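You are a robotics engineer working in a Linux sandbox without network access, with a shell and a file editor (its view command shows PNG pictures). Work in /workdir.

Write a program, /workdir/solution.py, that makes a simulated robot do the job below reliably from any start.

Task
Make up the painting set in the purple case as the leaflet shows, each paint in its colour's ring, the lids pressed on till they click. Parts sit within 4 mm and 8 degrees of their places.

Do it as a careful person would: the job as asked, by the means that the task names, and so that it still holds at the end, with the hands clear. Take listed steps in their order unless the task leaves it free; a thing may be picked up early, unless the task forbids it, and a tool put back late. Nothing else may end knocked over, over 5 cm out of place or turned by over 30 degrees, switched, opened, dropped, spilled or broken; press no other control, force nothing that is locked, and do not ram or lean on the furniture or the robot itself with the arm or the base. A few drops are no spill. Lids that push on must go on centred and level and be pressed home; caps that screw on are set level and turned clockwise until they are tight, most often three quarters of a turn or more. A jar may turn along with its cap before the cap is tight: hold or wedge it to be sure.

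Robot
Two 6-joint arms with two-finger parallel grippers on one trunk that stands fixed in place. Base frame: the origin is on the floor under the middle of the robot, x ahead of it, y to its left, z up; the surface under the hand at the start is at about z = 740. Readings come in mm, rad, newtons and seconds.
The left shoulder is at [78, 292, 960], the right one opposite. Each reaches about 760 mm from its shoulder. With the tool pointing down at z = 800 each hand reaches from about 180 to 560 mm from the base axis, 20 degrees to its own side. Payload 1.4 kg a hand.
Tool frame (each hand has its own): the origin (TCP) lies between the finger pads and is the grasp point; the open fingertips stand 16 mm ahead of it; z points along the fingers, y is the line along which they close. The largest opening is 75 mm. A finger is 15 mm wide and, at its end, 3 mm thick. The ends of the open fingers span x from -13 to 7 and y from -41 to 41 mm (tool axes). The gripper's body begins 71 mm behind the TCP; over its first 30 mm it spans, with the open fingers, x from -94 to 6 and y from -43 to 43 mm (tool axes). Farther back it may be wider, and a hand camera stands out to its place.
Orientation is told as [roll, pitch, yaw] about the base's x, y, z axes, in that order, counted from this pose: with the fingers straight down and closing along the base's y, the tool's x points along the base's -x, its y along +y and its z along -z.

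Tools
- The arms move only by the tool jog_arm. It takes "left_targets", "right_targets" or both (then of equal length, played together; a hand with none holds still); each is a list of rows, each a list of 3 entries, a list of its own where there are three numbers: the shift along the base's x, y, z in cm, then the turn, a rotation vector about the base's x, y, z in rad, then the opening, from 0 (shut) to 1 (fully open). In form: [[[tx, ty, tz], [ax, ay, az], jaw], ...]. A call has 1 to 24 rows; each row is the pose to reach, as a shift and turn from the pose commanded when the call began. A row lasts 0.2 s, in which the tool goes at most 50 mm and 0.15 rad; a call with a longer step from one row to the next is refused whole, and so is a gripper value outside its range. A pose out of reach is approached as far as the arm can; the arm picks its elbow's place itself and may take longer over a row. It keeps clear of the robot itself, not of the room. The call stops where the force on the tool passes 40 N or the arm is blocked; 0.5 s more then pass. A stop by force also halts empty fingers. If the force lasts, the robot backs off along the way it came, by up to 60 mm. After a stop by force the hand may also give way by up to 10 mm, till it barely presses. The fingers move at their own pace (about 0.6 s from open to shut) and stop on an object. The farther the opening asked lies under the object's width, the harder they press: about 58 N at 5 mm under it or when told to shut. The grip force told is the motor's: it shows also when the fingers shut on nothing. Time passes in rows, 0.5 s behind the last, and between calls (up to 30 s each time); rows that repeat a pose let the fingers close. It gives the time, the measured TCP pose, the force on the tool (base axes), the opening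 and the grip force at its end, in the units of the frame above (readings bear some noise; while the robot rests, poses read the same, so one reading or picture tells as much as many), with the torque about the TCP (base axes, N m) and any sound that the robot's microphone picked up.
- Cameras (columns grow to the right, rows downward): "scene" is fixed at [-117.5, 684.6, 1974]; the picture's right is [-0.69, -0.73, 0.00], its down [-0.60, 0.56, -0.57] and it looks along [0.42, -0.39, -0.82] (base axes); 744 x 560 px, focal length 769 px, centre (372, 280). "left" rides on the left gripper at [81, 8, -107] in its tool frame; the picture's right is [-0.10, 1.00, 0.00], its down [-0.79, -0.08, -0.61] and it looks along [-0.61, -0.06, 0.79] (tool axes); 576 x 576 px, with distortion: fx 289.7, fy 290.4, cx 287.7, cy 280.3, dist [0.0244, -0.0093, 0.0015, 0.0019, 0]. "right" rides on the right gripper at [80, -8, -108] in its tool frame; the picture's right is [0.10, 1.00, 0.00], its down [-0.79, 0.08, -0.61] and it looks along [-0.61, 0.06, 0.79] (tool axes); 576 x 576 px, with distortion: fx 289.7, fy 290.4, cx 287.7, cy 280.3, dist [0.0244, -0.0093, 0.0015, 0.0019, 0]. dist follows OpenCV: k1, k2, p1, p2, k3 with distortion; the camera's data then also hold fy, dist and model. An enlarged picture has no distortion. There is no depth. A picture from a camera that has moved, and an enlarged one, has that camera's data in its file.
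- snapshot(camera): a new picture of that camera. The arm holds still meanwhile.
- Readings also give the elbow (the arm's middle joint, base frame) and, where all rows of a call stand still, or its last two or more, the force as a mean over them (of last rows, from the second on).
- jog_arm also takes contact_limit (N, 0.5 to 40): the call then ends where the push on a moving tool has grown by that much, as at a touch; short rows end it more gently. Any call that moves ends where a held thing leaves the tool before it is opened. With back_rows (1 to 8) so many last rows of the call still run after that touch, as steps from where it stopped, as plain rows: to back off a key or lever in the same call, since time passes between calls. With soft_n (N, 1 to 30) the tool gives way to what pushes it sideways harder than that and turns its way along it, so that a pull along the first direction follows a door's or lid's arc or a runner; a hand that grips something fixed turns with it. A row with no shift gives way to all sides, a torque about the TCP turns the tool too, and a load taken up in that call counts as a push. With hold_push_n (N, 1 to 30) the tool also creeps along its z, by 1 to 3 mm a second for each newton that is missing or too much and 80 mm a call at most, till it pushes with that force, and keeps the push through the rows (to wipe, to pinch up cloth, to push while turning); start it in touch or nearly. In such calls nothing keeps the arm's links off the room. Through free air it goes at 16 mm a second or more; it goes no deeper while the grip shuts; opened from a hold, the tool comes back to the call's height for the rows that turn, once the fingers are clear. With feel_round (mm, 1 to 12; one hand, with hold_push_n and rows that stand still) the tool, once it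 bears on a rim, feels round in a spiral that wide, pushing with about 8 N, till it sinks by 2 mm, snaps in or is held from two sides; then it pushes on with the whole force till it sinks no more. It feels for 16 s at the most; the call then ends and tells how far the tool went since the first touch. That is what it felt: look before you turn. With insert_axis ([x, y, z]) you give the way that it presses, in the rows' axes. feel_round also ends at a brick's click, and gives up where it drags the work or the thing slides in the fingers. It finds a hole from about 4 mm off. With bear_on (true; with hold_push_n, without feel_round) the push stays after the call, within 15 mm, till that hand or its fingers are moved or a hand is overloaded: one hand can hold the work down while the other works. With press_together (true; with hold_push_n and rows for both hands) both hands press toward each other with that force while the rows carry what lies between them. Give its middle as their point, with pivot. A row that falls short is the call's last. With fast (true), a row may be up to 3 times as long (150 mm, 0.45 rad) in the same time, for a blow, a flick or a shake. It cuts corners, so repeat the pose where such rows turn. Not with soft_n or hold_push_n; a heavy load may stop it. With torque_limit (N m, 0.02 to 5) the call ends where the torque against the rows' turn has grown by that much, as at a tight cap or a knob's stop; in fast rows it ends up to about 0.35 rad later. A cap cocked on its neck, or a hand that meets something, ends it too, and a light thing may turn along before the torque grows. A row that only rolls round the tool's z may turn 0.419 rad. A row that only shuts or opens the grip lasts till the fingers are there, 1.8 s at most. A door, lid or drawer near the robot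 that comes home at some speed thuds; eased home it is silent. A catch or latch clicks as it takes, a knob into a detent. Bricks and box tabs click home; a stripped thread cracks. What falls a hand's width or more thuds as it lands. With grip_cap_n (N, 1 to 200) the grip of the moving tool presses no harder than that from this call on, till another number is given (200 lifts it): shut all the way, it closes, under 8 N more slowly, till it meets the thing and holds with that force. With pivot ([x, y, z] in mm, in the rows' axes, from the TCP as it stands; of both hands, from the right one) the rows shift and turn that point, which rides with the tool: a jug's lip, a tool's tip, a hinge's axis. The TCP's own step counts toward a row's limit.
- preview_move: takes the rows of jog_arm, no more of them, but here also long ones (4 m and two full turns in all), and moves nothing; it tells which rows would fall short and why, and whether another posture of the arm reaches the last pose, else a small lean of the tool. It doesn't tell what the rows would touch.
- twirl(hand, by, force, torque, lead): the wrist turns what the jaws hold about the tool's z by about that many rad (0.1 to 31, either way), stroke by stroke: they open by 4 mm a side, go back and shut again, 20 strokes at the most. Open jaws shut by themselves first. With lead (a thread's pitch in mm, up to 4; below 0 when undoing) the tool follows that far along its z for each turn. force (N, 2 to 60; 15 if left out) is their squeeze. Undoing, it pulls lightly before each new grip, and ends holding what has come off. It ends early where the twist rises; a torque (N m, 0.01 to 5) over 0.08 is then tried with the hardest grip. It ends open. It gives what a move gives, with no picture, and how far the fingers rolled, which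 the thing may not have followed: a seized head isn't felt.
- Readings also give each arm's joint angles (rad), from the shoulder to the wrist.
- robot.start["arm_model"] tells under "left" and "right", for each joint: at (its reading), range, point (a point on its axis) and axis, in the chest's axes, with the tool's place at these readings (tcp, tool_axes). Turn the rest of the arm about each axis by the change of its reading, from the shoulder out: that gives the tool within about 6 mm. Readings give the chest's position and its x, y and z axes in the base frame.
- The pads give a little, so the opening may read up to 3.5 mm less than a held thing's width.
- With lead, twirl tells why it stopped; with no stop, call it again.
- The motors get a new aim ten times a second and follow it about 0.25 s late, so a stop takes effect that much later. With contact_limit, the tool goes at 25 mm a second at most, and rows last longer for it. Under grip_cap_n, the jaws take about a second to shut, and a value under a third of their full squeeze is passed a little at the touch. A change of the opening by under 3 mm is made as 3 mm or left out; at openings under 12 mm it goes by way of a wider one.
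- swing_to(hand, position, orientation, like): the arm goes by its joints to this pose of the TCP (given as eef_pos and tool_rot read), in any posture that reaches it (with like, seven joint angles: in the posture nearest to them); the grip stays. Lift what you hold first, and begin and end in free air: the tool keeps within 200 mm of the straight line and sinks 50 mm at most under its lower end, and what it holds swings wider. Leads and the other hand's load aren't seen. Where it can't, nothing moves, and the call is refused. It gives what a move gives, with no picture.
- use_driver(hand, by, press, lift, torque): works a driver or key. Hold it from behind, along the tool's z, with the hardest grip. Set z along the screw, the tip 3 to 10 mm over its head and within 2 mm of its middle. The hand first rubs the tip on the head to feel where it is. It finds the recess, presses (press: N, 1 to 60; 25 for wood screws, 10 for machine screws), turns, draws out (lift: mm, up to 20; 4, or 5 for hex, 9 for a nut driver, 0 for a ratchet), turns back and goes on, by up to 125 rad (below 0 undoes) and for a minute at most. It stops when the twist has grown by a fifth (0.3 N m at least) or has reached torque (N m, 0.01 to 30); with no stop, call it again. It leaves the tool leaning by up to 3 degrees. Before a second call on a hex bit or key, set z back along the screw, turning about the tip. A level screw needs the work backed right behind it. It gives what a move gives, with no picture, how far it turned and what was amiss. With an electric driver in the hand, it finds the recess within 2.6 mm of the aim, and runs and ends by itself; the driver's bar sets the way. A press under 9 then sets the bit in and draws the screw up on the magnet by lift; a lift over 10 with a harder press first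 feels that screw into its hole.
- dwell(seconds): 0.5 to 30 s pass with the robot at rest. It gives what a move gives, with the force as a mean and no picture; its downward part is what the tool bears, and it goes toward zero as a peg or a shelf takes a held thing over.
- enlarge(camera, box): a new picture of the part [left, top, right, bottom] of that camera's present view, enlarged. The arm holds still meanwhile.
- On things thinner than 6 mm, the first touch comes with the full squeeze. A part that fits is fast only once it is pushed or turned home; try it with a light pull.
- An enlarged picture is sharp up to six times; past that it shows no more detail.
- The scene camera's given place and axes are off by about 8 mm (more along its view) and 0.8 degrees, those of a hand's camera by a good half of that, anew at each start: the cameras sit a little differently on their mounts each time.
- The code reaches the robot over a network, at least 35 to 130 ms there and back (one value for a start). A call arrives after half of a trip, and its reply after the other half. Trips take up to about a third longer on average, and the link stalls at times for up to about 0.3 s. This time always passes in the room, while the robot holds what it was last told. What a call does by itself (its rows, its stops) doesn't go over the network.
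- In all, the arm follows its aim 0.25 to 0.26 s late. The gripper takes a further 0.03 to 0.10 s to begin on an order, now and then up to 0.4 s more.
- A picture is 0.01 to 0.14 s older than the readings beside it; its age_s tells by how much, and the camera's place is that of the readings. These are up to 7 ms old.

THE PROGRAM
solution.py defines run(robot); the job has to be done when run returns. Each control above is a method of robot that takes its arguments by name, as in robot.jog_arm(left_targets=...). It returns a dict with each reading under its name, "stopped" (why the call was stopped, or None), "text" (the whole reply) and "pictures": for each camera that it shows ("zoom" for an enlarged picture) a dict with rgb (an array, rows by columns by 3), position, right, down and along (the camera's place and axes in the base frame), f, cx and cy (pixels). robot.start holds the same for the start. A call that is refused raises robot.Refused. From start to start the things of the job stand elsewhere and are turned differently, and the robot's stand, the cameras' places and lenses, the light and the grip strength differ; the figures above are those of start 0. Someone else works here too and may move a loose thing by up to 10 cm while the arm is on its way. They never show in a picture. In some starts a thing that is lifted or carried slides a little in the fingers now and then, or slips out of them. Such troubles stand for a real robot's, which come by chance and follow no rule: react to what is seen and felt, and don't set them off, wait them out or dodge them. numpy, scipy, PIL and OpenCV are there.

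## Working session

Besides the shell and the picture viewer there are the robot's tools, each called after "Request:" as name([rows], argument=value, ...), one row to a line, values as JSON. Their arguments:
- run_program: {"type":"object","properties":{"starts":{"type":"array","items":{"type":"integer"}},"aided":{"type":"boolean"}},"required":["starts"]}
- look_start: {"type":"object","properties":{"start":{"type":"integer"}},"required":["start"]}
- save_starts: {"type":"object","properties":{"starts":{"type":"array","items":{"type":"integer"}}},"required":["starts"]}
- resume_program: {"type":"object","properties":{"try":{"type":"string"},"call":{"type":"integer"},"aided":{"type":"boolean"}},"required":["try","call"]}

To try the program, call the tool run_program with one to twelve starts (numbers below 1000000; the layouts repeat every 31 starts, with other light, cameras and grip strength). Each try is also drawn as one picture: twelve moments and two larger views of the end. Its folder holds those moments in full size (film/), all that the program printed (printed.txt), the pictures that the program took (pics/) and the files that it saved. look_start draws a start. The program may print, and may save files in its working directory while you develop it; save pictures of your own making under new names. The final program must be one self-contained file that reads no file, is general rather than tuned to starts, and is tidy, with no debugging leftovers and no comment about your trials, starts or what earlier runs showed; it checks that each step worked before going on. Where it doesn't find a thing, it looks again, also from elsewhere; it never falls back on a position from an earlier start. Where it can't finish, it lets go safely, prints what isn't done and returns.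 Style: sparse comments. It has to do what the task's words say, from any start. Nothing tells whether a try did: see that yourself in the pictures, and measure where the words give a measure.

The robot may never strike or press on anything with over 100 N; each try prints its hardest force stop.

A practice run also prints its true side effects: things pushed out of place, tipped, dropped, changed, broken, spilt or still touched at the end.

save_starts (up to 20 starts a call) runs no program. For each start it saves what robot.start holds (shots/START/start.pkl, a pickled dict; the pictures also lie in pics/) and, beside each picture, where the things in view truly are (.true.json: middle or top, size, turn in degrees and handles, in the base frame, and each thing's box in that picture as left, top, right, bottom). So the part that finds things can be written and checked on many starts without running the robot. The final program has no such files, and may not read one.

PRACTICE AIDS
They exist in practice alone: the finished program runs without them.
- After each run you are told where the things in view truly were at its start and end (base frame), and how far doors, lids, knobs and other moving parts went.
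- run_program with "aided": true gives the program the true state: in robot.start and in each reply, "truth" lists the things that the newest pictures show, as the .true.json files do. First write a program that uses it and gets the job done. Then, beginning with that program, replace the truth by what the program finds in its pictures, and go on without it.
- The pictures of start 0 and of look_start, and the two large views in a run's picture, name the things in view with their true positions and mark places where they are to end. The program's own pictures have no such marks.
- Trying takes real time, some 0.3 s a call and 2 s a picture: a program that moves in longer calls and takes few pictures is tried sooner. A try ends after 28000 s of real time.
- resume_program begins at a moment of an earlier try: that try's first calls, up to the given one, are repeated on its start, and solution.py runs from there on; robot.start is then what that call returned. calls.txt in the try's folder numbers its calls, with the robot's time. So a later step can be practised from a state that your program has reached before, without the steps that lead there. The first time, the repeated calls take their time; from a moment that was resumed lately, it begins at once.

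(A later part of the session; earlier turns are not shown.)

```bash
cd /workdir && cat src/40_arm.py dev/head.py dev/tail.py dev/build.py dev/rp.py dev/cl.py dev/pp.py dev/tr.py
```

```text
LOW = np.array([-2.58, -1.53, 0.27, -1.53, 0.06, -2.05])
HIGH = np.array([3.0, 2.05, 3.05, 1.53, 3.08, 2.05])
TOOL = np.array([44.0, 0.0, 166.3])
PARKED = np.array([-1.75, -0.5, 2.0, 1.5, np.pi / 2, 0.0])
STRAIGHT, FOLD = np.arctan2(60, 245), np.array([0, -0.489, 1, -0.511, 0, 0])
FLEX = np.array([0.0, 0.036, 0.023, 0.64, 1.25, 0.0]) * DEG


def root(hand):
    return np.array([60.0, 300.0 * SIDE[hand], 960.0])


def links(hand, q):
    s = SIDE[hand]
    steps = [pose(root(hand), rz(-s * q[..., 0])), pose((20, 0, 0), ry(q[..., 1])), pose((0, 0, 264), ry(q[..., 2])),
             pose((-60, 0, 245), ry(q[..., 3])), pose((0, 0, 74), rx(-s * (q[..., 4] - np.pi / 2))),
             pose(R=rz(-s * q[..., 5])) @ pose(TOOL)]
    for i in range(1, 6):
        steps[i] = steps[i - 1] @ steps[i]
    return steps


def forward(hand, q):
    return links(hand, q)[-1]


def inverse(hand, T):
    """Joint angles for tool poses, and by how many mm the stretched arm would overreach them."""
    s, R = SIDE[hand], T[..., :3, :3]
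    w = T[..., :3, 3] - R @ TOOL - root(hand)
    azimuth = np.arctan2(w[..., 1], w[..., 0])
    M = rz(-azimuth) @ R
    pitch, side = np.arctan2(M[..., 0, 2], M[..., 2, 2]) % (2 * np.pi), -np.arcsin(M[..., 1, 2].clip(-1, 1))
    N = rx(-side) @ ry(-pitch) @ M
    u, v = norm(w[..., :2]) - 20 - 74 * np.sin(pitch), w[..., 2] - 74 * np.cos(pitch)
    upper, fore = 264.0, np.hypot(60, 245)
    bend = np.arccos(((u * u + v * v - upper ** 2 - fore ** 2) / (2 * upper * fore)).clip(-1, 1))
    q2 = np.arctan2(u, v) - np.arctan2(fore * np.sin(bend), upper + fore * np.cos(bend))
    q3 = bend + STRAIGHT
    q = vec(-s * azimuth, q2, q3, pitch - q2 - q3, np.pi / 2 - s * side, -s * np.arctan2(N[..., 1, 0], N[..., 0, 0]))
    return q, upper + fore - np.hypot(u, v)


def flex(hand, q):
    """How far the links' weight bends each joint beyond its reading."""
    L = links(hand, q)
    joints = [T[..., :3, 3] for T in L]
    middles = [(A + B) / 2 for A, B in zip(joints[1:4], joints[2:5])]
    middles += [(L[4] @ [0, 0, 20, 1])[..., :3], (L[5] @ [-39, 0, -96, 1])[..., :3]]
    bent = np.zeros(q.shape)
    for j in range(1, 5):
        lever = sum(w * (p - joints[j]) for p, w in zip(middles[j - 1:], (11.8, 9.8, 4.4, 3.9, 5.9)[j - 1:]))
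        axis = -SIDE[hand] * L[j][..., :3, 0] if j == 4 else L[j][..., :3, 1]
        bent[..., j] = (np.cross(lever, -UP) * axis).sum(-1) / 1000 * FLEX[j]
    return bent


def crowding(T):
    """By how many mm a read tool pose must go forward for the hand to clear the robot's own body."""
    P = apply(T, [[x, y, -67] for x in (-86, 0) for y in (-55, 55)] + [[80, 0, -108]])
    beyond = (P[..., 2] - [900, 900, 900, 900, 880]).clip(0) + (abs(P[..., 1]) - 500).clip(0)
    return ([176, 176, 176, 176, 200] - 3 * beyond - P[..., 0]).max(-1).clip(0)


def attitude(heading, tilt=0.0, lean=0.0):
    """The tool's axes: facing `heading`, the closing line leaning, the fingers tilted forward about it."""
    return rz(heading) @ rx(lean) @ ry(-tilt) @ DOWN


def polar(hand, T):
    """A tool pose as radius, azimuth, height, heading off the azimuth, tilt and lean of the closing line."""
    d, R = T[:3, 3] - root(hand), T[:3, :3] @ DOWN
    azimuth, heading = np.arctan2(d[1], d[0]), np.arctan2(-R[0, 1], R[1, 1])
    return np.array([norm(d[:2]), azimuth, T[2, 3], wrap(heading - azimuth), np.arctan2(R[2, 0], R[2, 2]),
                     np.arcsin(R[2, 1])])


def from_polar(hand, c):
    r, azimuth, z, heading, tilt, lean = np.moveaxis(c, -1, 0)
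    p = vec(r * np.cos(azimuth) + root(hand)[0], r * np.sin(azimuth) + root(hand)[1], z)
    return pose(p, attitude(azimuth + heading, tilt, lean))


def sweep(hand, A, B, n):
    """Poses from A to B, straight but for keeping off the arm's base; what is level at both ends stays level."""
    c = np.linspace(polar(hand, A), polar(hand, B), n)
    d = np.linspace(A[:2, 3], B[:2, 3], n) - root(hand)[:2]
    c[:, 0], c[:, 1] = np.maximum(norm(d), min(c[0, 0], c[-1, 0], 400)), np.arctan2(d[:, 1], d[:, 0])
    return from_polar(hand, c)


class Calibration:
    """A Kalman filter for the arms' true joint zeros, bases and camera mounts, the scene camera and the case."""
    PART = {"left": slice(0, 17), "right": slice(17, 34), "scene": slice(34, 40), "case": slice(40, 43)}

    def __init__(self, mounts):
        self.mounts = mounts
        arm = np.r_[np.array([1.8, 0.6, 0.8, 3, 2.5, 2.5]) * DEG, 24, 22, 3, 0.25 * DEG, 0.35 * DEG,
                    [4.5] * 3, [0.4 * DEG] * 3]
        self.cov = np.diag(np.r_[arm, arm, [12.0] * 3, [1.0 * DEG] * 3, 0, 0, 0] ** 2)
        self.x = np.zeros(43)
        self.x[[1, 18]], self.x[[10, 27]] = 0.65 * DEG, -1.0 * DEG

    def of(self, name, x=None):
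        return (self.x if x is None else x)[self.PART[name]]

    def base(self, hand, x=None):
        return nudged(pose(root(hand)), np.r_[self.of(hand, x)[6:11], 0]) @ pose(-root(hand))

    def offsets(self, hand, q, x=None):
        return self.of(hand, x)[:6] + flex(hand, q)

    def shortfall(self, hand, q, x=None):
        """The reach, in mm, that the nearly straight arm lacks; it goes with the wrist's offset."""
        return abs(209 * self.of(hand, x)[3] * np.cos(q[..., 0]) + 2.5)

    def tool(self, hand, q, x=None):
        q = q + self.offsets(hand, q, x)
        bend = q[..., 2] - STRAIGHT
        truly = np.sqrt(bend ** 2 + (self.shortfall(hand, q, x) / 129) ** 2 / (bend ** 2 + 0.0155))
        return self.base(hand, x) @ forward(hand, q + (truly - bend)[..., None] * FOLD)

    def joints(self, hand, T):
        """Joint readings for true tool poses, and how many mm of reach are left there."""
        q, spare = inverse(hand, inv(self.base(hand)) @ T)
        short, truly = self.shortfall(hand, q), q[..., 2] - STRAIGHT
        u = np.maximum(truly ** 2 + 0.0155, short / 64.5)
        bend = np.sqrt(np.maximum((u + np.sqrt((u ** 2 - (short / 64.5) ** 2).clip(0))) / 2 - 0.0155, 0.0144))
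        q = q + (bend - truly)[..., None] * FOLD
        return q - self.offsets(hand, q), spare - np.maximum(short - 1, 1)

    def mount(self, hand, x=None):
        return nudged(self.mounts[hand], self.of(hand, x)[11:])

    def camera(self, view, x=None):
        if view.name == "scene":
            return nudged(view.given, self.of("scene", x))
        read = view.given @ inv(self.mounts[view.name])
        return self.tool(view.name, view.q, x) @ inv(forward(view.name, view.q)) @ read @ self.mount(view.name, x)

    def case(self, x=None):
        return flat(*self.of("case", x))

    def loosen_case(self, mm):
        self.cov[40:, 40:] += np.diag([mm, mm, mm / 120]) ** 2

    def learn(self, name, predict, seen, information, noise):
        """Takes in a seen pose; gives how many spreads it lay off the prediction."""
        cov = np.linalg.inv(information + stiffness(100, 30)) + np.linalg.inv(noise)
        x = self.x
        for _ in range(3):
            T = predict(x)
            J = np.zeros((6, len(x)))
            for i in np.r_[self.PART[name], self.PART["case"]]:
                J[:, i] = between(T, predict(x + 1e-5 * (np.arange(len(x)) == i))) / 1e-5
            off = between(T, seen) + J @ (x - self.x)
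            S = J @ self.cov @ J.T + cov
            surprise = np.sqrt(off @ np.linalg.solve(S, off) / 6)
            gain = self.cov @ J.T @ np.linalg.inv(S + cov * max(surprise ** 2 / 4 - 1, 0))
            x = self.x + gain @ off
        self.x, self.cov = x, self.cov - gain @ J @ self.cov
        self.cov = (self.cov + self.cov.T) / 2
        return surprise
import sys as _sys; _sys.path.insert(0,'/workdir/dev')
from rec import Rec as _Rec
import numpy as _np
_np.set_printoptions(suppress=True,precision=1,linewidth=190)
_R=[None]; _IMS=[]
def note(*a):
    r=_R[0]
    a=[f"[{r.n if r else 0}]"]+[f"{x:.2f}" if isinstance(x,(float,_np.floating)) else x for x in a]
    if r:
        with open('notes.txt','a') as f: print(*a,file=f)
    if not r or a[1] in ('SETBACK','clock'): print(*a,flush=True)
def show(v,cam,f,size=75,px=240):
    r=_R[0]
    c=v.project(cam,f.pose[:3,3]+[0,0,8]); s=v.f/((f.pose[:3,3]-cam[:3,3])@cam[:3,2])*size/px*(2 if f.model.name=='brush' else 1)
    g=np.arange(px)-px/2; im=sample(v.rgb,c+s*vec(*np.meshgrid(g,g)))
    eye=inv(f.pose)@cam
    for P,col in((f.points,(255,0,0)),(v.project(eye,f.model.edges(eye[:3,3])[0]),(0,0,255))):
        for u in P: cv2.circle(im,tuple(((((u-c)/s+px/2)*16).clip(-9999,99999)).round().astype(int)),12,col,-1,cv2.LINE_AA,4)
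    cv2.putText(im,f'{r.n if r else 0} {f.model.name} {f.share:.2f} {f.shown:.2f}',(3,12),0,.45,(255,255,0))
    if r: cv2.imwrite(f'fit_{r.n:04d}.jpg',im[...,::-1]); r.note(tag='fit',name=f.model.name,pose=f.pose,cam=cam,share=f.share,case=r.job.cal.case(),x=r.job.cal.x,held=r.job.held)
    else: _IMS.append(im)
def run(robot):
    robot=_R[0]=_Rec(robot); robot.job=Job(robot)
    try: robot.job.run()
    finally: note('clock',robot.job.rig.state['clock'])
"""core.py: for offline use; solution.py: the dev build, or the final one with `final`."""
import glob,sys,re
text=''.join(open(f).read() for f in sorted(glob.glob('/workdir/src/*.py')))
head,tail=[open(f'/workdir/dev/{n}.py').read() for n in ('head','tail')]
open('/workdir/dev/core.py','w').write(head+text)
if 'final' in sys.argv:
    open('/workdir/solution.py','w').write(''.join(l for l in text.splitlines(True) if not l.rstrip().endswith('# dev')))
else:
    extra=open(sys.argv[1]).read() if len(sys.argv)>1 else ''
    open('/workdir/solution.py','w').write(head+text+'\n'+extra+'\n'+tail)
"""Replay helpers."""
import sys,glob,pickle; sys.path.insert(0,'/workdir/dev')
from core import *; import core; from rec import *; from mont import mont; from common import *
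np.set_printoptions(suppress=True,precision=1,linewidth=190)
def rd(r,h): return pose(r[h+'_eef_pos'],Rotation.from_euler('xyz',r[h+'_tool_rot']).as_matrix()@DOWN)
def qq(r,h): return np.delete(r[h+'_joint angles'],2)
class Run:
    def __init__(s,name):
        s.d=glob.glob('/workdir/runs/'+name+'*')[0]; s.all=load(s.d); s.L={l['n']:l for l in s.all if 'call' in l}
        last={}
        for n in sorted(s.L):
            r=s.L[n]['r']; last.update({k:v for k,v in r.items() if k.startswith(('left','right'))}); r.update(last)
        s.fits=[l for l in s.all if l.get('tag')=='fit']
        n=int(s.d.split('start')[-1]); import json
        j=lambda h:json.load(open(f'{s.d}/pics/000_{h}.json'))
        s.mounts={}
        for l in s.L.values():
            if l['call']=='enlarge' and l['kw']['camera'] in SIDE and l['kw']['camera'] not in s.mounts and l['kw']['box'][2]-l['kw']['box'][0]>570:
                h=l['kw']['camera']; s.mounts[h]=inv(rd(l['r'],h))@given_pose(l['r']['pictures']['zoom'])
    def cal(s,n):
        c=Calibration(s.mounts); f=min(s.fits,key=lambda f:abs(f['n']-n)); c.x=f['x'].copy(); return c
    def view(s,n,cal=None):
        l=s.L[n]; h=l['kw']['camera']; v=View(pic(l),h)
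        if h in SIDE: v.q,v.opening=qq(l['r'],h),l['r'][h+'_opening']; hide_gripper(v,(cal or s.cal(n)).mount(h),1.5)
        return v
def aims(R):
    """n -> (hand, list of commanded poses of the rows)"""
    A={}; out={}
    for n in sorted(R.L):
        l=R.L[n]; kw=l['kw']; r=l['r']
        if l['call']=='swing_to':
            h=kw['hand']; A[h]=pose(kw['position'],Rotation.from_euler('xyz',kw['orientation']).as_matrix()@DOWN); out[n]=(h,[A[h]])
        elif l['call']=='jog_arm':
            h='left' if 'left_targets' in kw else 'right'
            if h not in A: continue
            Ts=[nudged(A[h],np.r_[np.array(a)*10,b]) for a,b,c in kw[h+'_targets']]; out[n]=(h,Ts)
            A[h]=rd(r,h) if r['stopped'] else Ts[-1]
    return out
"""cl.py RUN a b : the calls"""
import sys; sys.path.insert(0,'/workdir/dev')
from rp import *
R=Run(sys.argv[1])
for n in range(int(sys.argv[2]),int(sys.argv[3])+1):
    if n not in R.L: break
    l=R.L[n]; kw=dict(l['kw']); r=l['r']
    if l['call']=='enlarge': print(n,'enlarge',kw['camera']); continue
    h=kw.get('hand') or ('left' if 'left_targets' in kw else 'right'); rows=kw.pop(h+'_targets',None)
    kw.pop('like',0); kw.pop('orientation',0); kw.pop('hand',0)
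    if 'position' in kw: kw['position']=np.round(kw['position'],1).tolist()
    print(n,l['call'][:5],h[0],rows and f"{len(rows)}r {np.array(rows[-1][0])*10} jaw{rows[-1][2]*75:.0f}",kw or '','|',r[h+'_eef_pos'],r[h+'_force'],r[h+'_opening'],f"t{r['clock']}",tail(r)[:110])
"""pp.py RUN cols height n n n : montage of the pictures of these calls"""
import sys; sys.path.insert(0,'/workdir/dev')
from rec import *; from mont import mont
import glob
d=glob.glob('/workdir/runs/'+sys.argv[1]+'*')[0]; L={l['n']:l for l in load(d) if 'call' in l}
ims=[]
for n in map(int,sys.argv[4:]):
    while 'zoom' not in L[n]['r']['pictures']: n-=1
    im=pic(L[n])['rgb'].copy(); cv2.putText(im,str(n),(5,25),0,.9,(255,255,0),2); ims.append(im)
mont(ims,cols=int(sys.argv[2]),h=int(sys.argv[3]) or None)
"""tr.py RUN: changes in the true state along an aided run"""
import sys; sys.path.insert(0,'/workdir/dev')
from rec import *; import glob
d=glob.glob('/workdir/runs/'+sys.argv[1]+'*')[0]; seen={}
for l in load(d):
    for t in l.get('r',{}).get('truth') or []:
        k=t['name']; v=tuple(t['centre'])+(t['yaw'],)
        if len(sys.argv)>2 and not any(a in k for a in sys.argv[2:]): continue
        if v not in seen.setdefault(k,[]):
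            if seen[k]: print(l['n'],k,v,{a:b for a,b in t.items() if a not in('name','centre','yaw','box','size')})
            seen[k].append(v)
```

```bash
cd /workdir && python3 dev/build.py && df -h . | tail -1 && du -sh runs && cat dev/rec.py
```

```text
/dev/vda        252G  3.9G   78G   5% /
1.9G	runs
"""Wraps the robot: logs every call and picture for offline study."""
import pickle,time,numpy as np,cv2
class Rec:
    def __init__(s,robot): s.robot=robot; s.start=robot.start; s.Refused=robot.Refused; s.log=[]; s.n=0; s.f=open('log.pkl','wb')
    def note(s,**k): pickle.dump(dict(k,n=s.n),s.f); s.f.flush()
    def __getattr__(s,name):
        def call(**kw):
            t=time.time(); r=getattr(s.robot,name)(**kw); s.n+=1
            out={k:v for k,v in r.items() if k!='pictures'}
            out['pictures']={k:dict(p,rgb=cv2.imencode('.png',p['rgb'])[1]) for k,p in r.get('pictures',{}).items()}
            s.note(call=name,kw=kw,r=out,dt=time.time()-t); return r
        return call
def load(path):
    out=[]; f=open(path if path.endswith('pkl') else path+'/log.pkl','rb')
    while True:
        try: out.append(pickle.load(f))
        except Exception: return out
def pic(l):
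    p=l['r']['pictures']['zoom']; return dict(p,rgb=cv2.imdecode(p['rgb'],1))
def tail(r):
    return ' | '.join(l for l in r['text'].split('\n') if not l.startswith(('stops so','clock','left_','right_','chest','left joints','right joints')))
```

Request:
run_program(starts=[1,2,6,9], aided=true)

```text
start 1: the program crashed; ended at 746 s after 414 calls; force stops 0; side effects: ps lid0 is still touched; picture: runs/021_start1/film.png
truly, at the start (base frame, mm): painting set case middle [512.0, 40.0, 749.0], turned 7.0 degrees; chunky plaster star middle [505.0, 277.0, 752.0], turned -11.0 degrees; chunky plaster butterfly middle [652.0, 337.0, 749.0], turned 167.0 degrees; chunky plaster daisy middle [319.0, 207.0, 749.0], turned 32.0 degrees; chunky plaster frog middle [377.0, 512.0, 749.0], turned -4.0 degrees; chunky plaster heart middle [704.0, 420.0, 749.0], turned 112.0 degrees; chunky plaster paw middle [394.0, 444.0, 751.0], turned 131.0 degrees; red paint pot middle [527.0, -155.0, 755.0], turned 100.0 degrees; yellow paint pot middle [484.0, -235.0, 755.0], turned 173.0 degrees; green paint pot middle [444.0, -130.0, 755.0], turned -81.0 degrees; blue paint pot middle [590.0, -390.0, 755.0], turned 162.0 degrees; pink paint pot middle [544.0, -232.0, 755.0], turned 142.0 degrees; chunky paint brush middle [289.0, 337.0, 757.0], turned 172.0 degrees; chunky paint brush middle [332.0, 331.0, 757.0], turned 172.0 degrees; paint pot lid middle [292.0, 39.0, 746.0], turned 70.0 degrees; paint pot lid middle [658.0, -250.0, 746.0], turned -142.0 degrees
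truly, at the end (base frame, mm): painting set case middle [511.0, 38.0, 749.0], turned 7.0 degrees; chunky plaster star middle [445.0, 35.0, 757.0], turned -65.0 degrees; chunky plaster butterfly middle [510.0, 39.0, 757.0], turned 7.0 degrees; chunky plaster daisy middle [578.0, 49.0, 757.0], turned 7.0 degrees; chunky plaster frog middle [450.0, -30.0, 757.0], turned 8.0 degrees; chunky plaster heart middle [520.0, -24.0, 757.0], turned 7.0 degrees; chunky plaster paw middle [585.0, -13.0, 757.0], turned 5.0 degrees; red paint pot middle [391.0, 93.0, 763.0], turned 176.0 degrees; yellow paint pot middle [447.0, 99.0, 763.0], turned -140.0 degrees; green paint pot middle [503.0, 106.0, 763.0], turned 7.0 degrees; blue paint pot middle [558.0, 113.0, 763.0], turned -161.0 degrees; pink paint pot middle [615.0, 119.0, 763.0], turned -110.0 degrees; chunky paint brush middle [387.0, -6.0, 753.0], turned -173.0 degrees; chunky paint brush middle [642.0, 26.0, 753.0], turned -173.0 degrees; paint pot lid middle [391.0, 93.0, 776.0], turned 79.0 degrees; paint pot lid middle [658.0, -250.0, 746.0], turned -142.0 degrees
paw: its place is out of reach with this hold
[97] SETBACK paw its place is out of reach with
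paw: its place is out of reach with this hold
[148] SETBACK paw its place is out of reach with
paw: its place is out of reach with this hold
[183] SETBACK paw its place is out of reach with
green: it is not between the fingers
[298] SETBACK green it is not between the fingers
green: it is not between the fingers
[307] SETBACK green it is not between the fingers
[414] clock 745.90
Traceback (most recent call last):
  File "solution.py", line 2169, in run
    try: robot.job.run()
         ~~~~~~~~~~~~~^^
  File "solution.py", line 2155, in run
    self.step(names)
    ~~~~~~~~~^^^^^^^
  File "solution.py", line 2124, in step
    self.work(max(todo, key=self.urgency))
    ~~~~~~~~~^^^^^^^^^^^^^^^^^^^^^^^^^^^^^
  File "solution.py", line 2114, in work
    if not succeeds(part.model.name, self.search if part.pose is None else self.transfer, part):
           ~~~~~~~~^^^^^^^^^^^^^^^^^^^^^^^^^^^^^^^^^^^^^^^^^^^^^^^^^^^^^^^^^^^^^^^^^^^^^^^^^^^^
  File "solution.py", line 1764, in succeeds
    action(*arguments)
    ~~~~~~^^^^^^^^^^^^
  File "solution.py", line 2088, in transfer
    self.insert(part, move)
    ~~~~~~~~~~~^^^^^^^^^^^^
  File "solution.py", line 2063, in insert
    for force in (22, 28, 34) * (lid and sunk):
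                 ~~~~~~~~~~~~~^~~~~~~~~~~~~~~~
TypeError: can't multiply sequence by non-int of type 'numpy.bool'

start 2: the program crashed; ended at 564 s after 332 calls; force stops 0; side effects: ps lid0 is still touched; picture: runs/021_start2/film.png
truly, at the start (base frame, mm): painting set case middle [496.0, -15.0, 749.0], turned -90.0 degrees; chunky plaster star middle [325.0, 452.0, 749.0], turned 71.0 degrees; chunky plaster butterfly middle [660.0, 30.0, 749.0], turned -101.0 degrees; chunky plaster daisy middle [420.0, 267.0, 752.0], turned -28.0 degrees; chunky plaster frog middle [504.0, 479.0, 749.0], turned -108.0 degrees; chunky plaster heart middle [319.0, 63.0, 749.0], turned -57.0 degrees; chunky plaster paw middle [439.0, 390.0, 752.0], turned 106.0 degrees; red paint pot middle [438.0, -292.0, 755.0], turned -168.0 degrees; yellow paint pot middle [668.0, -172.0, 755.0], turned 19.0 degrees; green paint pot middle [531.0, -415.0, 755.0], turned -150.0 degrees; blue paint pot middle [467.0, -236.0, 755.0], turned 30.0 degrees; pink paint pot middle [326.0, -369.0, 755.0], turned -6.0 degrees; chunky paint brush middle [304.0, 295.0, 757.0], turned -177.0 degrees; chunky paint brush middle [348.0, 297.0, 757.0], turned -177.0 degrees; paint pot lid middle [495.0, -358.0, 746.0], turned 4.0 degrees; paint pot lid middle [329.0, -53.0, 746.0], turned 165.0 degrees
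truly, at the end (base frame, mm): painting set case middle [495.0, -16.0, 749.0], turned -90.0 degrees; chunky plaster star middle [496.0, 53.0, 757.0], turned 54.0 degrees; chunky plaster butterfly middle [660.0, 30.0, 749.0], turned -101.0 degrees; chunky plaster daisy middle [498.0, -85.0, 757.0], turned -90.0 degrees; chunky plaster frog middle [434.0, 53.0, 757.0], turned -90.0 degrees; chunky plaster heart middle [434.0, -18.0, 757.0], turned -90.0 degrees; chunky plaster paw middle [436.0, -84.0, 757.0], turned -90.0 degrees; red paint pot middle [562.0, 96.0, 763.0], turned -128.0 degrees; yellow paint pot middle [562.0, 40.0, 763.0], turned 30.0 degrees; green paint pot middle [563.0, -15.0, 763.0], turned -139.0 degrees; blue paint pot middle [563.0, -71.0, 763.0], turned 41.0 degrees; pink paint pot middle [563.0, -128.0, 763.0], turned -47.0 degrees; chunky paint brush middle [467.0, -144.0, 753.0], turned -90.0 degrees; chunky paint brush middle [466.0, 112.0, 753.0], turned 90.0 degrees; paint pot lid middle [561.0, -126.0, 784.0], turned -25.0 degrees; paint pot lid middle [329.0, -53.0, 746.0], turned 165.0 degrees
butterfly: it is not between the fingers
[46] SETBACK butterfly it is not between the fingers
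butterfly: it is not between the fingers
[55] SETBACK butterfly it is not between the fingers
butterfly: it is not between the fingers
[64] SETBACK butterfly it is not between the fingers
butterfly: it is not between the fingers
[147] SETBACK butterfly it is not between the fingers
butterfly: it is not between the fingers
[156] SETBACK butterfly it is not between the fingers
butterfly: it is not between the fingers
[165] SETBACK butterfly it is not between the fingers
lid: its place is out of reach with this hold
[284] SETBACK lid its place is out of reach with
lid: its place is out of reach with this hold
[306] SETBACK lid its place is out of reach with
lid: there is no way to take it
[319] SETBACK lid there is no way to take it
[332] clock 563.60
Traceback (most recent call last):
  File "solution.py", line 2169, in run
    try: robot.job.run()
         ~~~~~~~~~~~~~^^
  File "solution.py", line 2155, in run
    self.step(names)
    ~~~~~~~~~^^^^^^^
  File "solution.py", line 2124, in step
    self.work(max(todo, key=self.urgency))
    ~~~~~~~~~^^^^^^^^^^^^^^^^^^^^^^^^^^^^^
  File "solution.py", line 2114, in work
    if not succeeds(part.model.name, self.search if part.pose is None else self.transfer, part):
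           ~~~~~~~~^^^^^^^^^^^^^^^^^^^^^^^^^^^^^^^^^^^^^^^^^^^^^^^^^^^^^^^^^^^^^^^^^^^^^^^^^^^^
  File "solution.py", line 1764, in succeeds
    action(*arguments)
    ~~~~~~^^^^^^^^^^^^
  File "solution.py", line 2088, in transfer
    self.insert(part, move)
    ~~~~~~~~~~~^^^^^^^^^^^^
  File "solution.py", line 2063, in insert
    for force in (22, 28, 34) * (lid and sunk):
                 ~~~~~~~~~~~~~^~~~~~~~~~~~~~~~
TypeError: can't multiply sequence by non-int of type 'numpy.bool'

start 6: the program crashed; ended at 585 s after 317 calls; force stops 0; side effects: ps lid0 is still touched; picture: runs/021_start6/film.png
truly, at the start (base frame, mm): painting set case middle [419.0, 75.0, 749.0], turned -90.0 degrees; chunky plaster star middle [629.0, 511.0, 749.0], turned -34.0 degrees; chunky plaster butterfly middle [607.0, 71.0, 749.0], turned 142.0 degrees; chunky plaster daisy middle [295.0, 531.0, 749.0], turned -39.0 degrees; chunky plaster frog middle [581.0, 198.0, 749.0], turned 118.0 degrees; chunky plaster heart middle [251.0, 171.0, 749.0], turned 8.0 degrees; chunky plaster paw middle [551.0, 441.0, 751.0], turned 137.0 degrees; red paint pot middle [502.0, -152.0, 755.0], turned -141.0 degrees; yellow paint pot middle [378.0, -234.0, 755.0], turned -24.0 degrees; green paint pot middle [627.0, -52.0, 755.0], turned -46.0 degrees; blue paint pot middle [264.0, 47.0, 755.0], turned -75.0 degrees; pink paint pot middle [252.0, -224.0, 755.0], turned -60.0 degrees; chunky paint brush middle [272.0, 400.0, 757.0], turned -174.0 degrees; chunky paint brush middle [316.0, 405.0, 757.0], turned -174.0 degrees; paint pot lid middle [249.0, -68.0, 746.0], turned 59.0 degrees; paint pot lid middle [660.0, -230.0, 746.0], turned -151.0 degrees
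truly, at the end (base frame, mm): painting set case middle [419.0, 75.0, 749.0], turned -90.0 degrees; chunky plaster star middle [422.0, 140.0, 757.0], turned -162.0 degrees; chunky plaster butterfly middle [572.0, 19.0, 749.0], turned 150.0 degrees; chunky plaster daisy middle [422.0, 8.0, 757.0], turned -150.0 degrees; chunky plaster frog middle [359.0, 142.0, 757.0], turned -90.0 degrees; chunky plaster heart middle [357.0, 72.0, 757.0], turned -90.0 degrees; chunky plaster paw middle [358.0, 6.0, 757.0], turned -92.0 degrees; red paint pot middle [487.0, 187.0, 763.0], turned -170.0 degrees; yellow paint pot middle [486.0, 131.0, 763.0], turned 16.0 degrees; green paint pot middle [486.0, 75.0, 763.0], turned -66.0 degrees; blue paint pot middle [486.0, 18.0, 763.0], turned 85.0 degrees; pink paint pot middle [487.0, -36.0, 763.0], turned 40.0 degrees; chunky paint brush middle [390.0, -53.0, 753.0], turned -90.0 degrees; chunky paint brush middle [390.0, 203.0, 753.0], turned -90.0 degrees; paint pot lid middle [488.0, 187.0, 782.0], turned 49.0 degrees; paint pot lid middle [660.0, -230.0, 746.0], turned -151.0 degrees
butterfly: a move was refused: it found no way there; nothing moved
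[64] SETBACK butterfly a move was refused: it found n
butterfly: it is not where it was
[73] SETBACK butterfly it is not where it was
butterfly: it is not between the fingers
[161] SETBACK butterfly it is not between the fingers
butterfly: it is not between the fingers
[170] SETBACK butterfly it is not between the fingers
butterfly: it is not between the fingers
[179] SETBACK butterfly it is not between the fingers
butterfly: it is not between the fingers
[188] SETBACK butterfly it is not between the fingers
[316] clock 585.40
Traceback (most recent call last):
  File "solution.py", line 2169, in run
    try: robot.job.run()
         ~~~~~~~~~~~~~^^
  File "solution.py", line 2155, in run
    self.step(names)
    ~~~~~~~~~^^^^^^^
  File "solution.py", line 2124, in step
    self.work(max(todo, key=self.urgency))
    ~~~~~~~~~^^^^^^^^^^^^^^^^^^^^^^^^^^^^^
  File "solution.py", line 2114, in work
    if not succeeds(part.model.name, self.search if part.pose is None else self.transfer, part):
           ~~~~~~~~^^^^^^^^^^^^^^^^^^^^^^^^^^^^^^^^^^^^^^^^^^^^^^^^^^^^^^^^^^^^^^^^^^^^^^^^^^^^
  File "solution.py", line 1764, in succeeds
    action(*arguments)
    ~~~~~~^^^^^^^^^^^^
  File "solution.py", line 2088, in transfer
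    self.insert(part, move)
    ~~~~~~~~~~~^^^^^^^^^^^^
  File "solution.py", line 2063, in insert
    for force in (22, 28, 34) * (lid and sunk):
                 ~~~~~~~~~~~~~^~~~~~~~~~~~~~~~
TypeError: can't multiply sequence by non-int of type 'numpy.bool'

start 9: the program crashed; ended at 1424 s after 824 calls; force stops 0; side effects: ps lid3 is still touched; picture: runs/021_start9/film.png
truly, at the start (base frame, mm): painting set case middle [489.0, 75.0, 749.0], turned -96.0 degrees; chunky plaster star middle [476.0, 434.0, 752.0], turned 21.0 degrees; chunky plaster butterfly middle [318.0, 200.0, 749.0], turned 84.0 degrees; chunky plaster daisy middle [584.0, 471.0, 752.0], turned 134.0 degrees; chunky plaster frog middle [660.0, 137.0, 749.0], turned -40.0 degrees; chunky plaster heart middle [658.0, 338.0, 749.0], turned 83.0 degrees; chunky plaster paw middle [487.0, 518.0, 752.0], turned -3.0 degrees; red paint pot middle [468.0, -287.0, 755.0], turned 77.0 degrees; yellow paint pot middle [518.0, -360.0, 755.0], turned 177.0 degrees; green paint pot middle [544.0, -148.0, 755.0], turned 85.0 degrees; blue paint pot middle [449.0, -182.0, 755.0], turned -81.0 degrees; pink paint pot middle [316.0, -72.0, 755.0], turned -84.0 degrees; chunky paint brush middle [296.0, 425.0, 757.0], turned 172.0 degrees; chunky paint brush middle [339.0, 419.0, 757.0], turned 172.0 degrees; paint pot lid middle [522.0, -198.0, 746.0], turned 0.0 degrees; paint pot lid middle [570.0, -261.0, 746.0], turned -128.0 degrees
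truly, at the end (base frame, mm): painting set case middle [485.0, 75.0, 749.0], turned -97.0 degrees; chunky plaster star middle [497.0, 142.0, 757.0], turned -97.0 degrees; chunky plaster butterfly middle [486.0, 75.0, 757.0], turned -97.0 degrees; chunky plaster daisy middle [480.0, 6.0, 757.0], turned 24.0 degrees; chunky plaster frog middle [660.0, 137.0, 749.0], turned -40.0 degrees; chunky plaster heart middle [423.0, 80.0, 757.0], turned -97.0 degrees; chunky plaster paw middle [417.0, 15.0, 757.0], turned -97.0 degrees; red paint pot middle [566.0, 178.0, 763.0], turned 141.0 degrees; yellow paint pot middle [559.0, 122.0, 763.0], turned -150.0 degrees; green paint pot middle [553.0, 68.0, 763.0], turned 119.0 degrees; blue paint pot middle [545.0, 12.0, 763.0], turned -68.0 degrees; pink paint pot middle [540.0, -43.0, 763.0], turned -90.0 degrees; chunky paint brush middle [471.0, 205.0, 753.0], turned 83.0 degrees; chunky paint brush middle [441.0, -49.0, 753.0], turned 83.0 degrees; paint pot lid middle [522.0, -198.0, 746.0], turned 0.0 degrees; paint pot lid middle [570.0, -261.0, 746.0], turned -128.0 degrees
[285] SETBACK heart it does not go home
frog: it is not between the fingers
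[338] SETBACK frog it is not between the fingers
frog: it is not between the fingers
[347] SETBACK frog it is not between the fingers
frog: it is not between the fingers
[356] SETBACK frog it is not between the fingers
paw: its place is out of reach with this hold
[376] SETBACK paw its place is out of reach with
paw: it does not go home
[425] SETBACK paw it does not go home
frog: it is not between the fingers
[457] SETBACK frog it is not between the fingers
frog: it is not between the fingers
[466] SETBACK frog it is not between the fingers
frog: it is not between the fingers
[475] SETBACK frog it is not between the fingers
yellow: it does not go home
[573] SETBACK yellow it does not go home
yellow: it does not go home
[631] SETBACK yellow it does not go home
lid: it does not lie still
[789] SETBACK lid it does not lie still
lid: there is no way to take it
[793] SETBACK lid there is no way to take it
lid: there is no way to take it
[797] SETBACK lid there is no way to take it
lid: there is no way to take it
[799] SETBACK lid there is no way to take it
lid: there is no way to take it
[803] SETBACK lid there is no way to take it
lid: there is no way to take it
[807] SETBACK lid there is no way to take it
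[823] clock 1424.10
Traceback (most recent call last):
  File "solution.py", line 2169, in run
    try: robot.job.run()
         ~~~~~~~~~~~~~^^
  File "solution.py", line 2155, in run
    self.step(names)
    ~~~~~~~~~^^^^^^^
  File "solution.py", line 2124, in step
    self.work(max(todo, key=self.urgency))
    ~~~~~~~~~^^^^^^^^^^^^^^^^^^^^^^^^^^^^^
  File "solution.py", line 2114, in work
    if not succeeds(part.model.name, self.search if part.pose is None else self.transfer, part):
           ~~~~~~~~^^^^^^^^^^^^^^^^^^^^^^^^^^^^^^^^^^^^^^^^^^^^^^^^^^^^^^^^^^^^^^^^^^^^^^^^^^^^
  File "solution.py", line 1764, in succeeds
    action(*arguments)
    ~~~~~~^^^^^^^^^^^^
  File "solution.py", line 2088, in transfer
    self.insert(part, move)
    ~~~~~~~~~~~^^^^^^^^^^^^
  File "solution.py", line 2063, in insert
    for force in (22, 28, 34) * (lid and sunk):
                 ~~~~~~~~~~~~~^~~~~~~~~~~~~~~~
TypeError: can't multiply sequence by non-int of type 'numpy.bool'
```

```bash
cd /workdir && sed -i 's/for force in (22, 28, 34) \* (lid and sunk):/for force in (22, 28, 34) if lid and sunk else ():/' src/70_job.py && awk -F'[][]' '$2>=36 && $2<=66' runs/021_start2/notes.txt | cut -c1-200 | head -70
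```

```text
[40] scan scene lost ['star', 'butterfly', 'daisy', 'frog', 'heart', 'paw', 'yellow', 'green', 'blue', 'lid', 'lid', 'lid', 'lid', 'brush', 'brush']
[40] scan scene lost ['star', 'butterfly', 'frog', 'paw', 'yellow', 'green', 'blue', 'lid', 'lid', 'lid']
[40] scan scene lost ['butterfly', 'frog', 'yellow', 'green', 'blue', 'lid', 'lid', 'lid']
[40] scan scene lost ['butterfly', 'frog', 'lid']
[40] scan scene lost ['frog', 'lid']
[40] scan scene lost ['lid']
[40] scan scene lost []
[40] scan scene lost []
[40] scan scene lost []
[40] PLAN butterfly [662.9  36.2] left 45.00 butterfly 4.71
[43] lying butterfly [-1.2  0.1  0.3] 740.25 0.86 0.86 1.00
[44] lying butterfly [0.  0.1 0.2] 740.45 0.86 0.86 1.00
[44] PLAN butterfly [661.8  36.4] left 45.00 butterfly 1.65
[46] SETBACK butterfly it is not between the fingers
[50] scan left lost []
[50] PLAN butterfly [663.3  36.5] left 45.00 butterfly 3.72
[52] lying butterfly [-2.  -0.2  0.8] 740.62 0.86 0.86 1.00
[53] lying butterfly [ 0.2  0.  -0.1] 740.48 0.86 0.86 1.00
[53] PLAN butterfly [661.4  36.3] left 45.00 butterfly 1.64
[55] SETBACK butterfly it is not between the fingers
[59] scan left lost []
[59] PLAN butterfly [662.6  36.5] left 45.00 butterfly 3.68
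[61] lying butterfly [-0.8 -0.   0.2] 740.55 0.86 0.85 1.00
[62] lying butterfly [ 0.2 -0.2 -0.2] 740.37 0.87 0.87 1.00
[62] PLAN butterfly [661.9  36.3] left 45.00 butterfly 1.66
[64] SETBACK butterfly it is not between the fingers
[66] PLAN frog [504.4 487.6] left 0.00 frog 0.00
```

```bash
cd /workdir && python3 dev/pp.py 021_start2 3 500 41 42 43 44 45 46 && python3 dev/cl.py 021_start2 38 48
```

```text
38 enlarge scene
39 enlarge scene
40 enlarge scene
41 swing l None {'position': [319.2, 290.4, 929.2]} | [320.3, 289.7, 931.6] [-1.1, 0.2, 0.5] 75.0 t77.8 
42 jog_a l 19r [ 336.9 -260.9 -128.3] jaw67  | [657.1, 30.3, 804.0] [-10.3, 5.5, 1.2] 66.9 t82.3 
43 enlarge left
44 enlarge left
45 jog_a l 13r [ -0.9  -0.2 -42.6] jaw67  | [656.0, 29.9, 762.8] [-1.2, 0.6, 1.9] 66.9 t85.7 
46 enlarge left
47 jog_a l 6r [ 1.7  0.5 45.1] jaw75  | [656.1, 31.7, 796.8] [2.6, -1.0, -0.2] 75.0 t87.8 
48 swing l None {'position': [656.9, 29.8, 803.4]} | [656.2, 31.0, 798.5] [-1.9, 0.7, 0.0] 75.0 t88.6 
```

View /tmp/m.png

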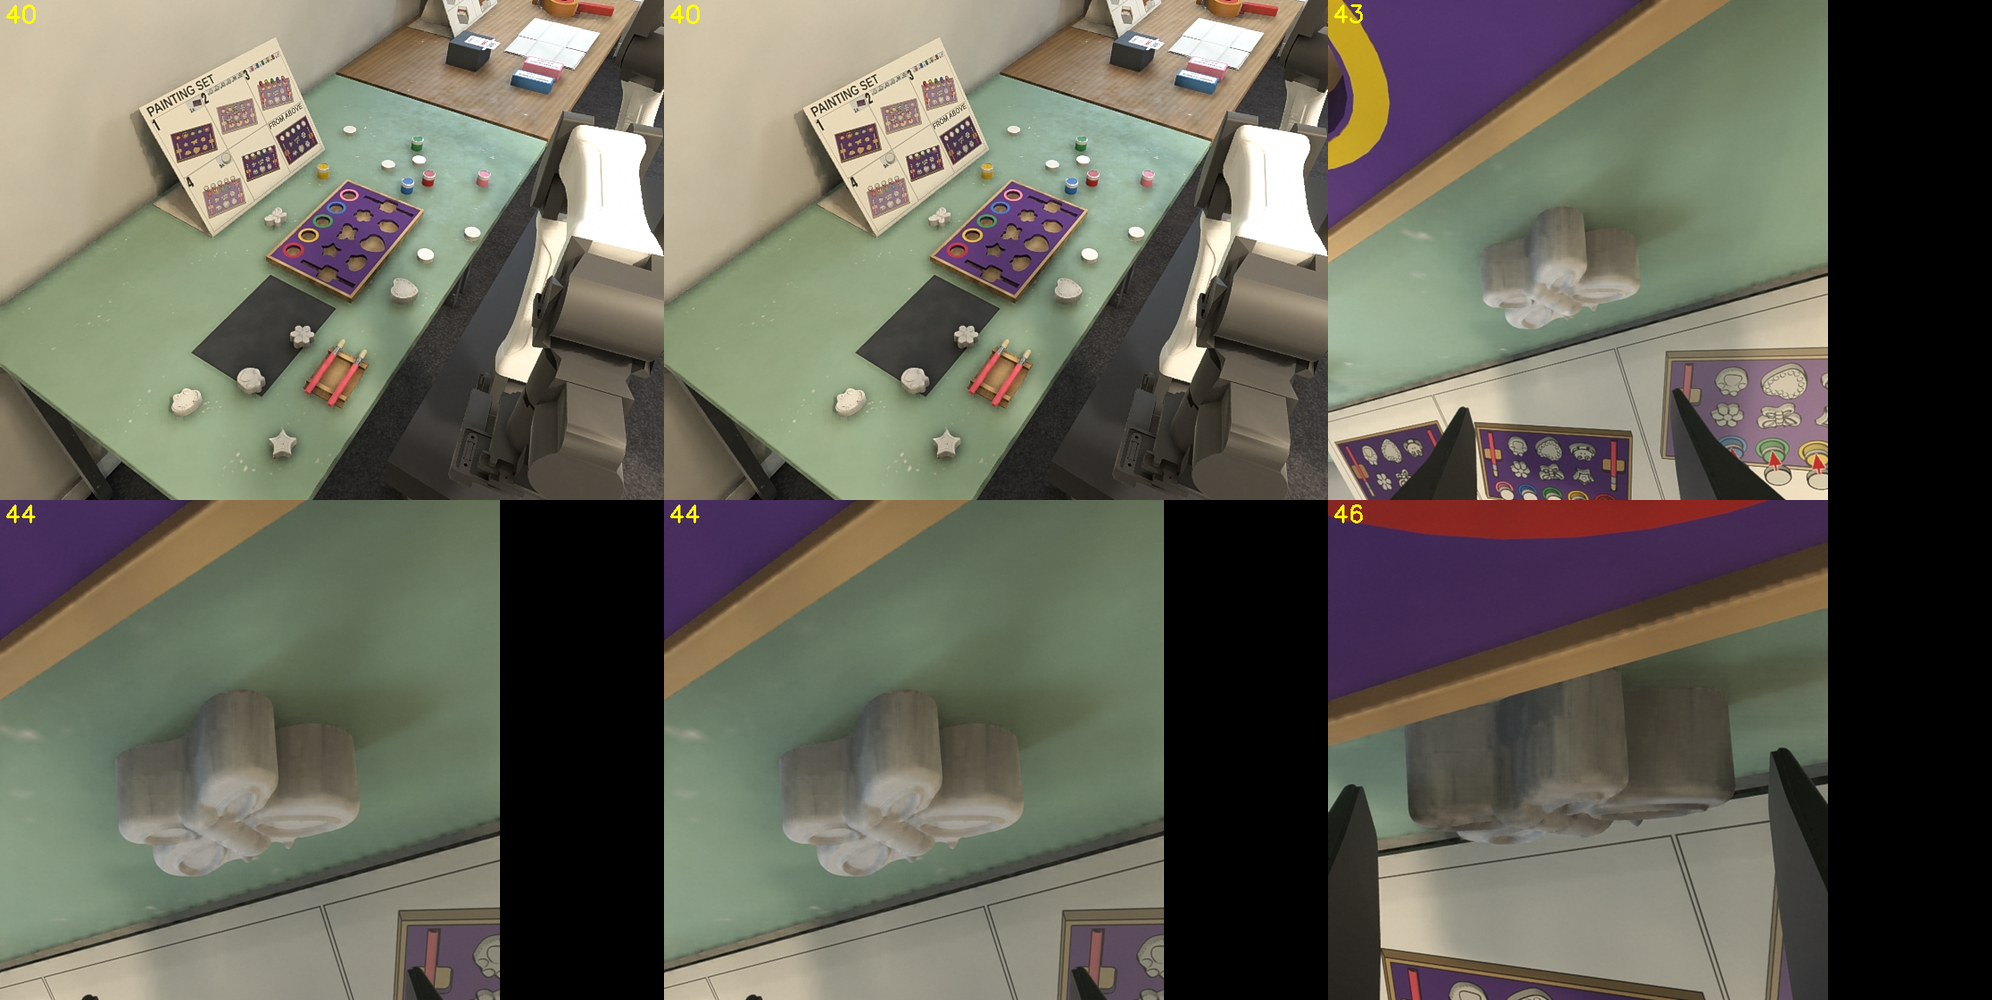

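```bash
cd /workdir && grep -E "PLAN|EDGE|SETBACK|sides|gripped" runs/021_start1/notes.txt | cut -c1-210 | awk -F'[][]' '$2<=310'
```

```text
[40] PLAN heart [699.5 426.1] left 45.00 heart 4.61
[44] PLAN heart [698.8 425.5] left 45.00 heart 1.61
[49] gripped 52.30 53.27 22.10
[50] sides [0.6 2.4 1.3]
[55] EDGE heart off [ 0.8 -1.8  2.2] [ 0.5 -0.1 -0.6] miss [ 0.8 -0.8  1.8] u [-0. -1.] end [ 0.6  0.7 -4.3] [0.2 0.3 0.3]
[57] PLAN frog [372.6 517.3] left 0.00 frog 0.00
[61] PLAN frog [373.2 516.2] left 0.00 frog -2.00
[64] gripped 43.90 45.04 24.60
[65] sides [0. 0. 0.]
[70] EDGE frog off [0.1 0.1 0.9] [-1.5  1.3  0.9] miss [0.1 0.  0.6] u [-0.5 -0.8] end [ 0.9  0.8 -6.6] [ 0.2 -0.1 -0.1]
[72] PLAN paw [390.1 451.8] left 34.00 paw 1.18
[75] PLAN paw [390.5 452.4] left 34.00 paw -0.82
[78] gripped 45.10 46.04 21.50
[79] sides [inf 1.  0.4]
[87] EDGE paw off [-0.7 -0.3  6.1] [-2.2 -4.9  0.4] miss [ 1.  -0.2  2.6] u [-0.9  0.4] end [ 5.5 -3.3  1.5] [-0.2 -1.4  0.1]
[87] sides [inf 1.3 1. ]
[97] EDGE paw off [ 5.7 -2.6 -1.1] [4.  5.1 1.8] miss [ 0.9 -0.9  2.2] u [-0.9  0.4] end [ 6.  -2.5 10.6] [-1.5 -3.7  0.4]
[97] sides [inf inf inf]
[97] SETBACK paw its place is out of reach with
[111] PLAN paw [389.4 452.1] left 34.00 paw 1.18
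[115] PLAN paw [388.  452.3] left 34.00 paw -0.82
[118] gripped 45.10 46.04 24.50
[119] sides [inf 1.  0.4]
[130] EDGE paw off [ 3.4 -1.7 -0.4] [2.6 4.4 0.3] miss [ 1.  -0.4  1.9] u [-0.9  0.4] end [ 6.7 -5.1  3.4] [-0.6 -2.1  0.1]
[130] sides [inf 2.1 7.4]
[134] EDGE paw off [ 2.5 -1.   2.7] [ 0.1 -0.4 -0.1] miss [ 1.6 -0.7  2.4] u [-0.9  0.4] end [10.2 -6.9 12. ] [-1.4 -3.1 -0. ]
[134] sides [inf 2.5 inf]
[138] EDGE paw off [-1.8  0.9  3.3] [-1.8 -2.9 -0.3] miss [0.6 0.  0.8] u [-0.9  0.4] end [-0.7  1.4 -2.3] [0.4 0.1 0.1]
[138] sides [inf 0.8 0.4]
[148] EDGE paw off [ 5.1 -3.3 -1.8] [4.1 5.6 1.3] miss [ 1.  -1.7  1.7] u [-0.9  0.4] end [-1.2 -0.3  5.7] [-1.1 -2.5  0.1]
[148] sides [inf inf inf]
[148] SETBACK paw its place is out of reach with
[162] PLAN paw [387.8 454.3] left 34.00 paw 1.18
[166] PLAN paw [385.9 454.7] left 34.00 paw -0.82
[169] gripped 45.10 46.04 24.20
[170] sides [inf 1.  0.5]
[175] EDGE paw off [ 4.4 -1.9 -1. ] [2.7 4.  1.2] miss [ 0.8 -0.3  1.5] u [-0.9  0.4] end [ 5.8 -4.1  3.2] [-0.4 -1.5  0.1]
[175] sides [inf 2.  4.2]
[179] EDGE paw off [-0.4 -0.5  5.5] [-2.5 -5.   0.4] miss [ 1.4 -0.9  2.2] u [-0.9  0.4] end [-1.2  0.4 -2.8] [0.6 0.2 0. ]
[179] sides [inf 1.1 0.5]
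[183] EDGE paw off [ 6.1 -3.3 -0.2] [3.8 3.7 2.5] miss [ 1.4 -1.3  2.6] u [-0.9  0.4] end [ 8.7 -4.2 10.4] [-1.2 -2.6  0.2]
[183] sides [inf inf inf]
[183] SETBACK paw its place is out of reach with
[194] PLAN butterfly [646.3 343.1] left 34.00 butterfly 2.22
[198] PLAN butterfly [646.6 341.7] left 34.00 butterfly -0.78
[203] gripped 51.00 52.14 21.70
[204] sides [0.2 1.1 0.4]
[209] EDGE butterfly off [ 0.6 -0.3  2.8] [ 0.2 -0.1 -0.1] miss [ 0.8 -0.2  2. ] u [-0.4 -0.9] end [ 1.   2.4 -3.9] [ 0.4 -0.2  0. ]
[211] PLAN star [499.1 284.3] left 0.00 star 0.00
[215] PLAN star [501.4 280.9] left 0.00 star -2.00
[218] gripped 41.60 42.31 22.20
[219] sides [2.8 0.  0. ]
[223] EDGE star off [ 0.2 -0.1  1. ] [-0.   0.1  0. ] miss [ 0.5 -0.3  1. ] u [-0.1  1. ] end [-1.1  1.9 -7.3] [ 0.4 -0.   0.2]
[225] PLAN daisy [314.8 212.9] left 27.00 daisy 0.47
[229] PLAN daisy [315. 213.] left 27.00 daisy -1.53
[232] gripped 38.60 39.67 21.70
[233] sides [inf 0.4 0.1]
[237] EDGE daisy off [ 1.5 -3.1  2.8] [-0.3 -0.2 -0.5] miss [ 1.1 -0.9  1.7] u [-1.  -0.1] end [ 0.4  1.2 -6.1] [ 0.2  0.1 -0. ]
[241] PLAN paw [386.2 455.4] left 34.00 paw 1.18
[244] PLAN paw [385.6 455.6] left 34.00 paw -0.82
[249] gripped 40.90 41.98 23.90
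[250] sides [inf 0.8 0.3]
[258] EDGE paw off [-2.5  0.1  4.8] [-0.3 -0.3 -0.3] miss [ 0.9 -0.8  1.7] u [-0.6  0.8] end [ 1.9 -2.  -7.8] [-0.5 -0.4 -0. ]
[260] PLAN brush [284.7 342.7] left 0.00 slot 1 0.00
[264] PLAN brush [284.3 343.7] left 0.00 slot 1 -2.00
[269] gripped 9.00 10.00 28.00
[270] sides [0. 0. 0.]
[276] EDGE brush off [2.6 0.5 2.8] [-0.3 -0.1 -0.5] miss [ 0.3 -0.5  1.3] u [ 0.1 -1. ] end [ 0.9 -1.1 -6.8] [-0.1 -0.1  0. ]
[278] PLAN brush [330.1 338.2] left 27.00 slot 2 2.56
[282] PLAN brush [327.8 337.8] left 27.00 slot 2 0.56
[285] gripped 8.80 10.00 21.90
[286] sides [0.5 0.7 0.5]
[291] EDGE brush off [ 1.2 -3.2  2.6] [-0.6 -0.3 -0.1] miss [ 1.2 -0.6  1.9] u [ 0.1 -1. ] end [ 1.2  1.7 -5.1] [ 0.5 -0.   0.5]
[293] PLAN green [ 441.4 -124. ] left 27.00 green 0.47
[296] PLAN green [ 441.4 -124.8] left 27.00 green -1.53
[298] SETBACK green it is not between the fingers
[302] PLAN green [ 440.7 -121.4] left 27.00 green 0.47
[305] PLAN green [ 441.5 -124.6] left 27.00 green -1.53
[307] SETBACK green it is not between the fingers
```

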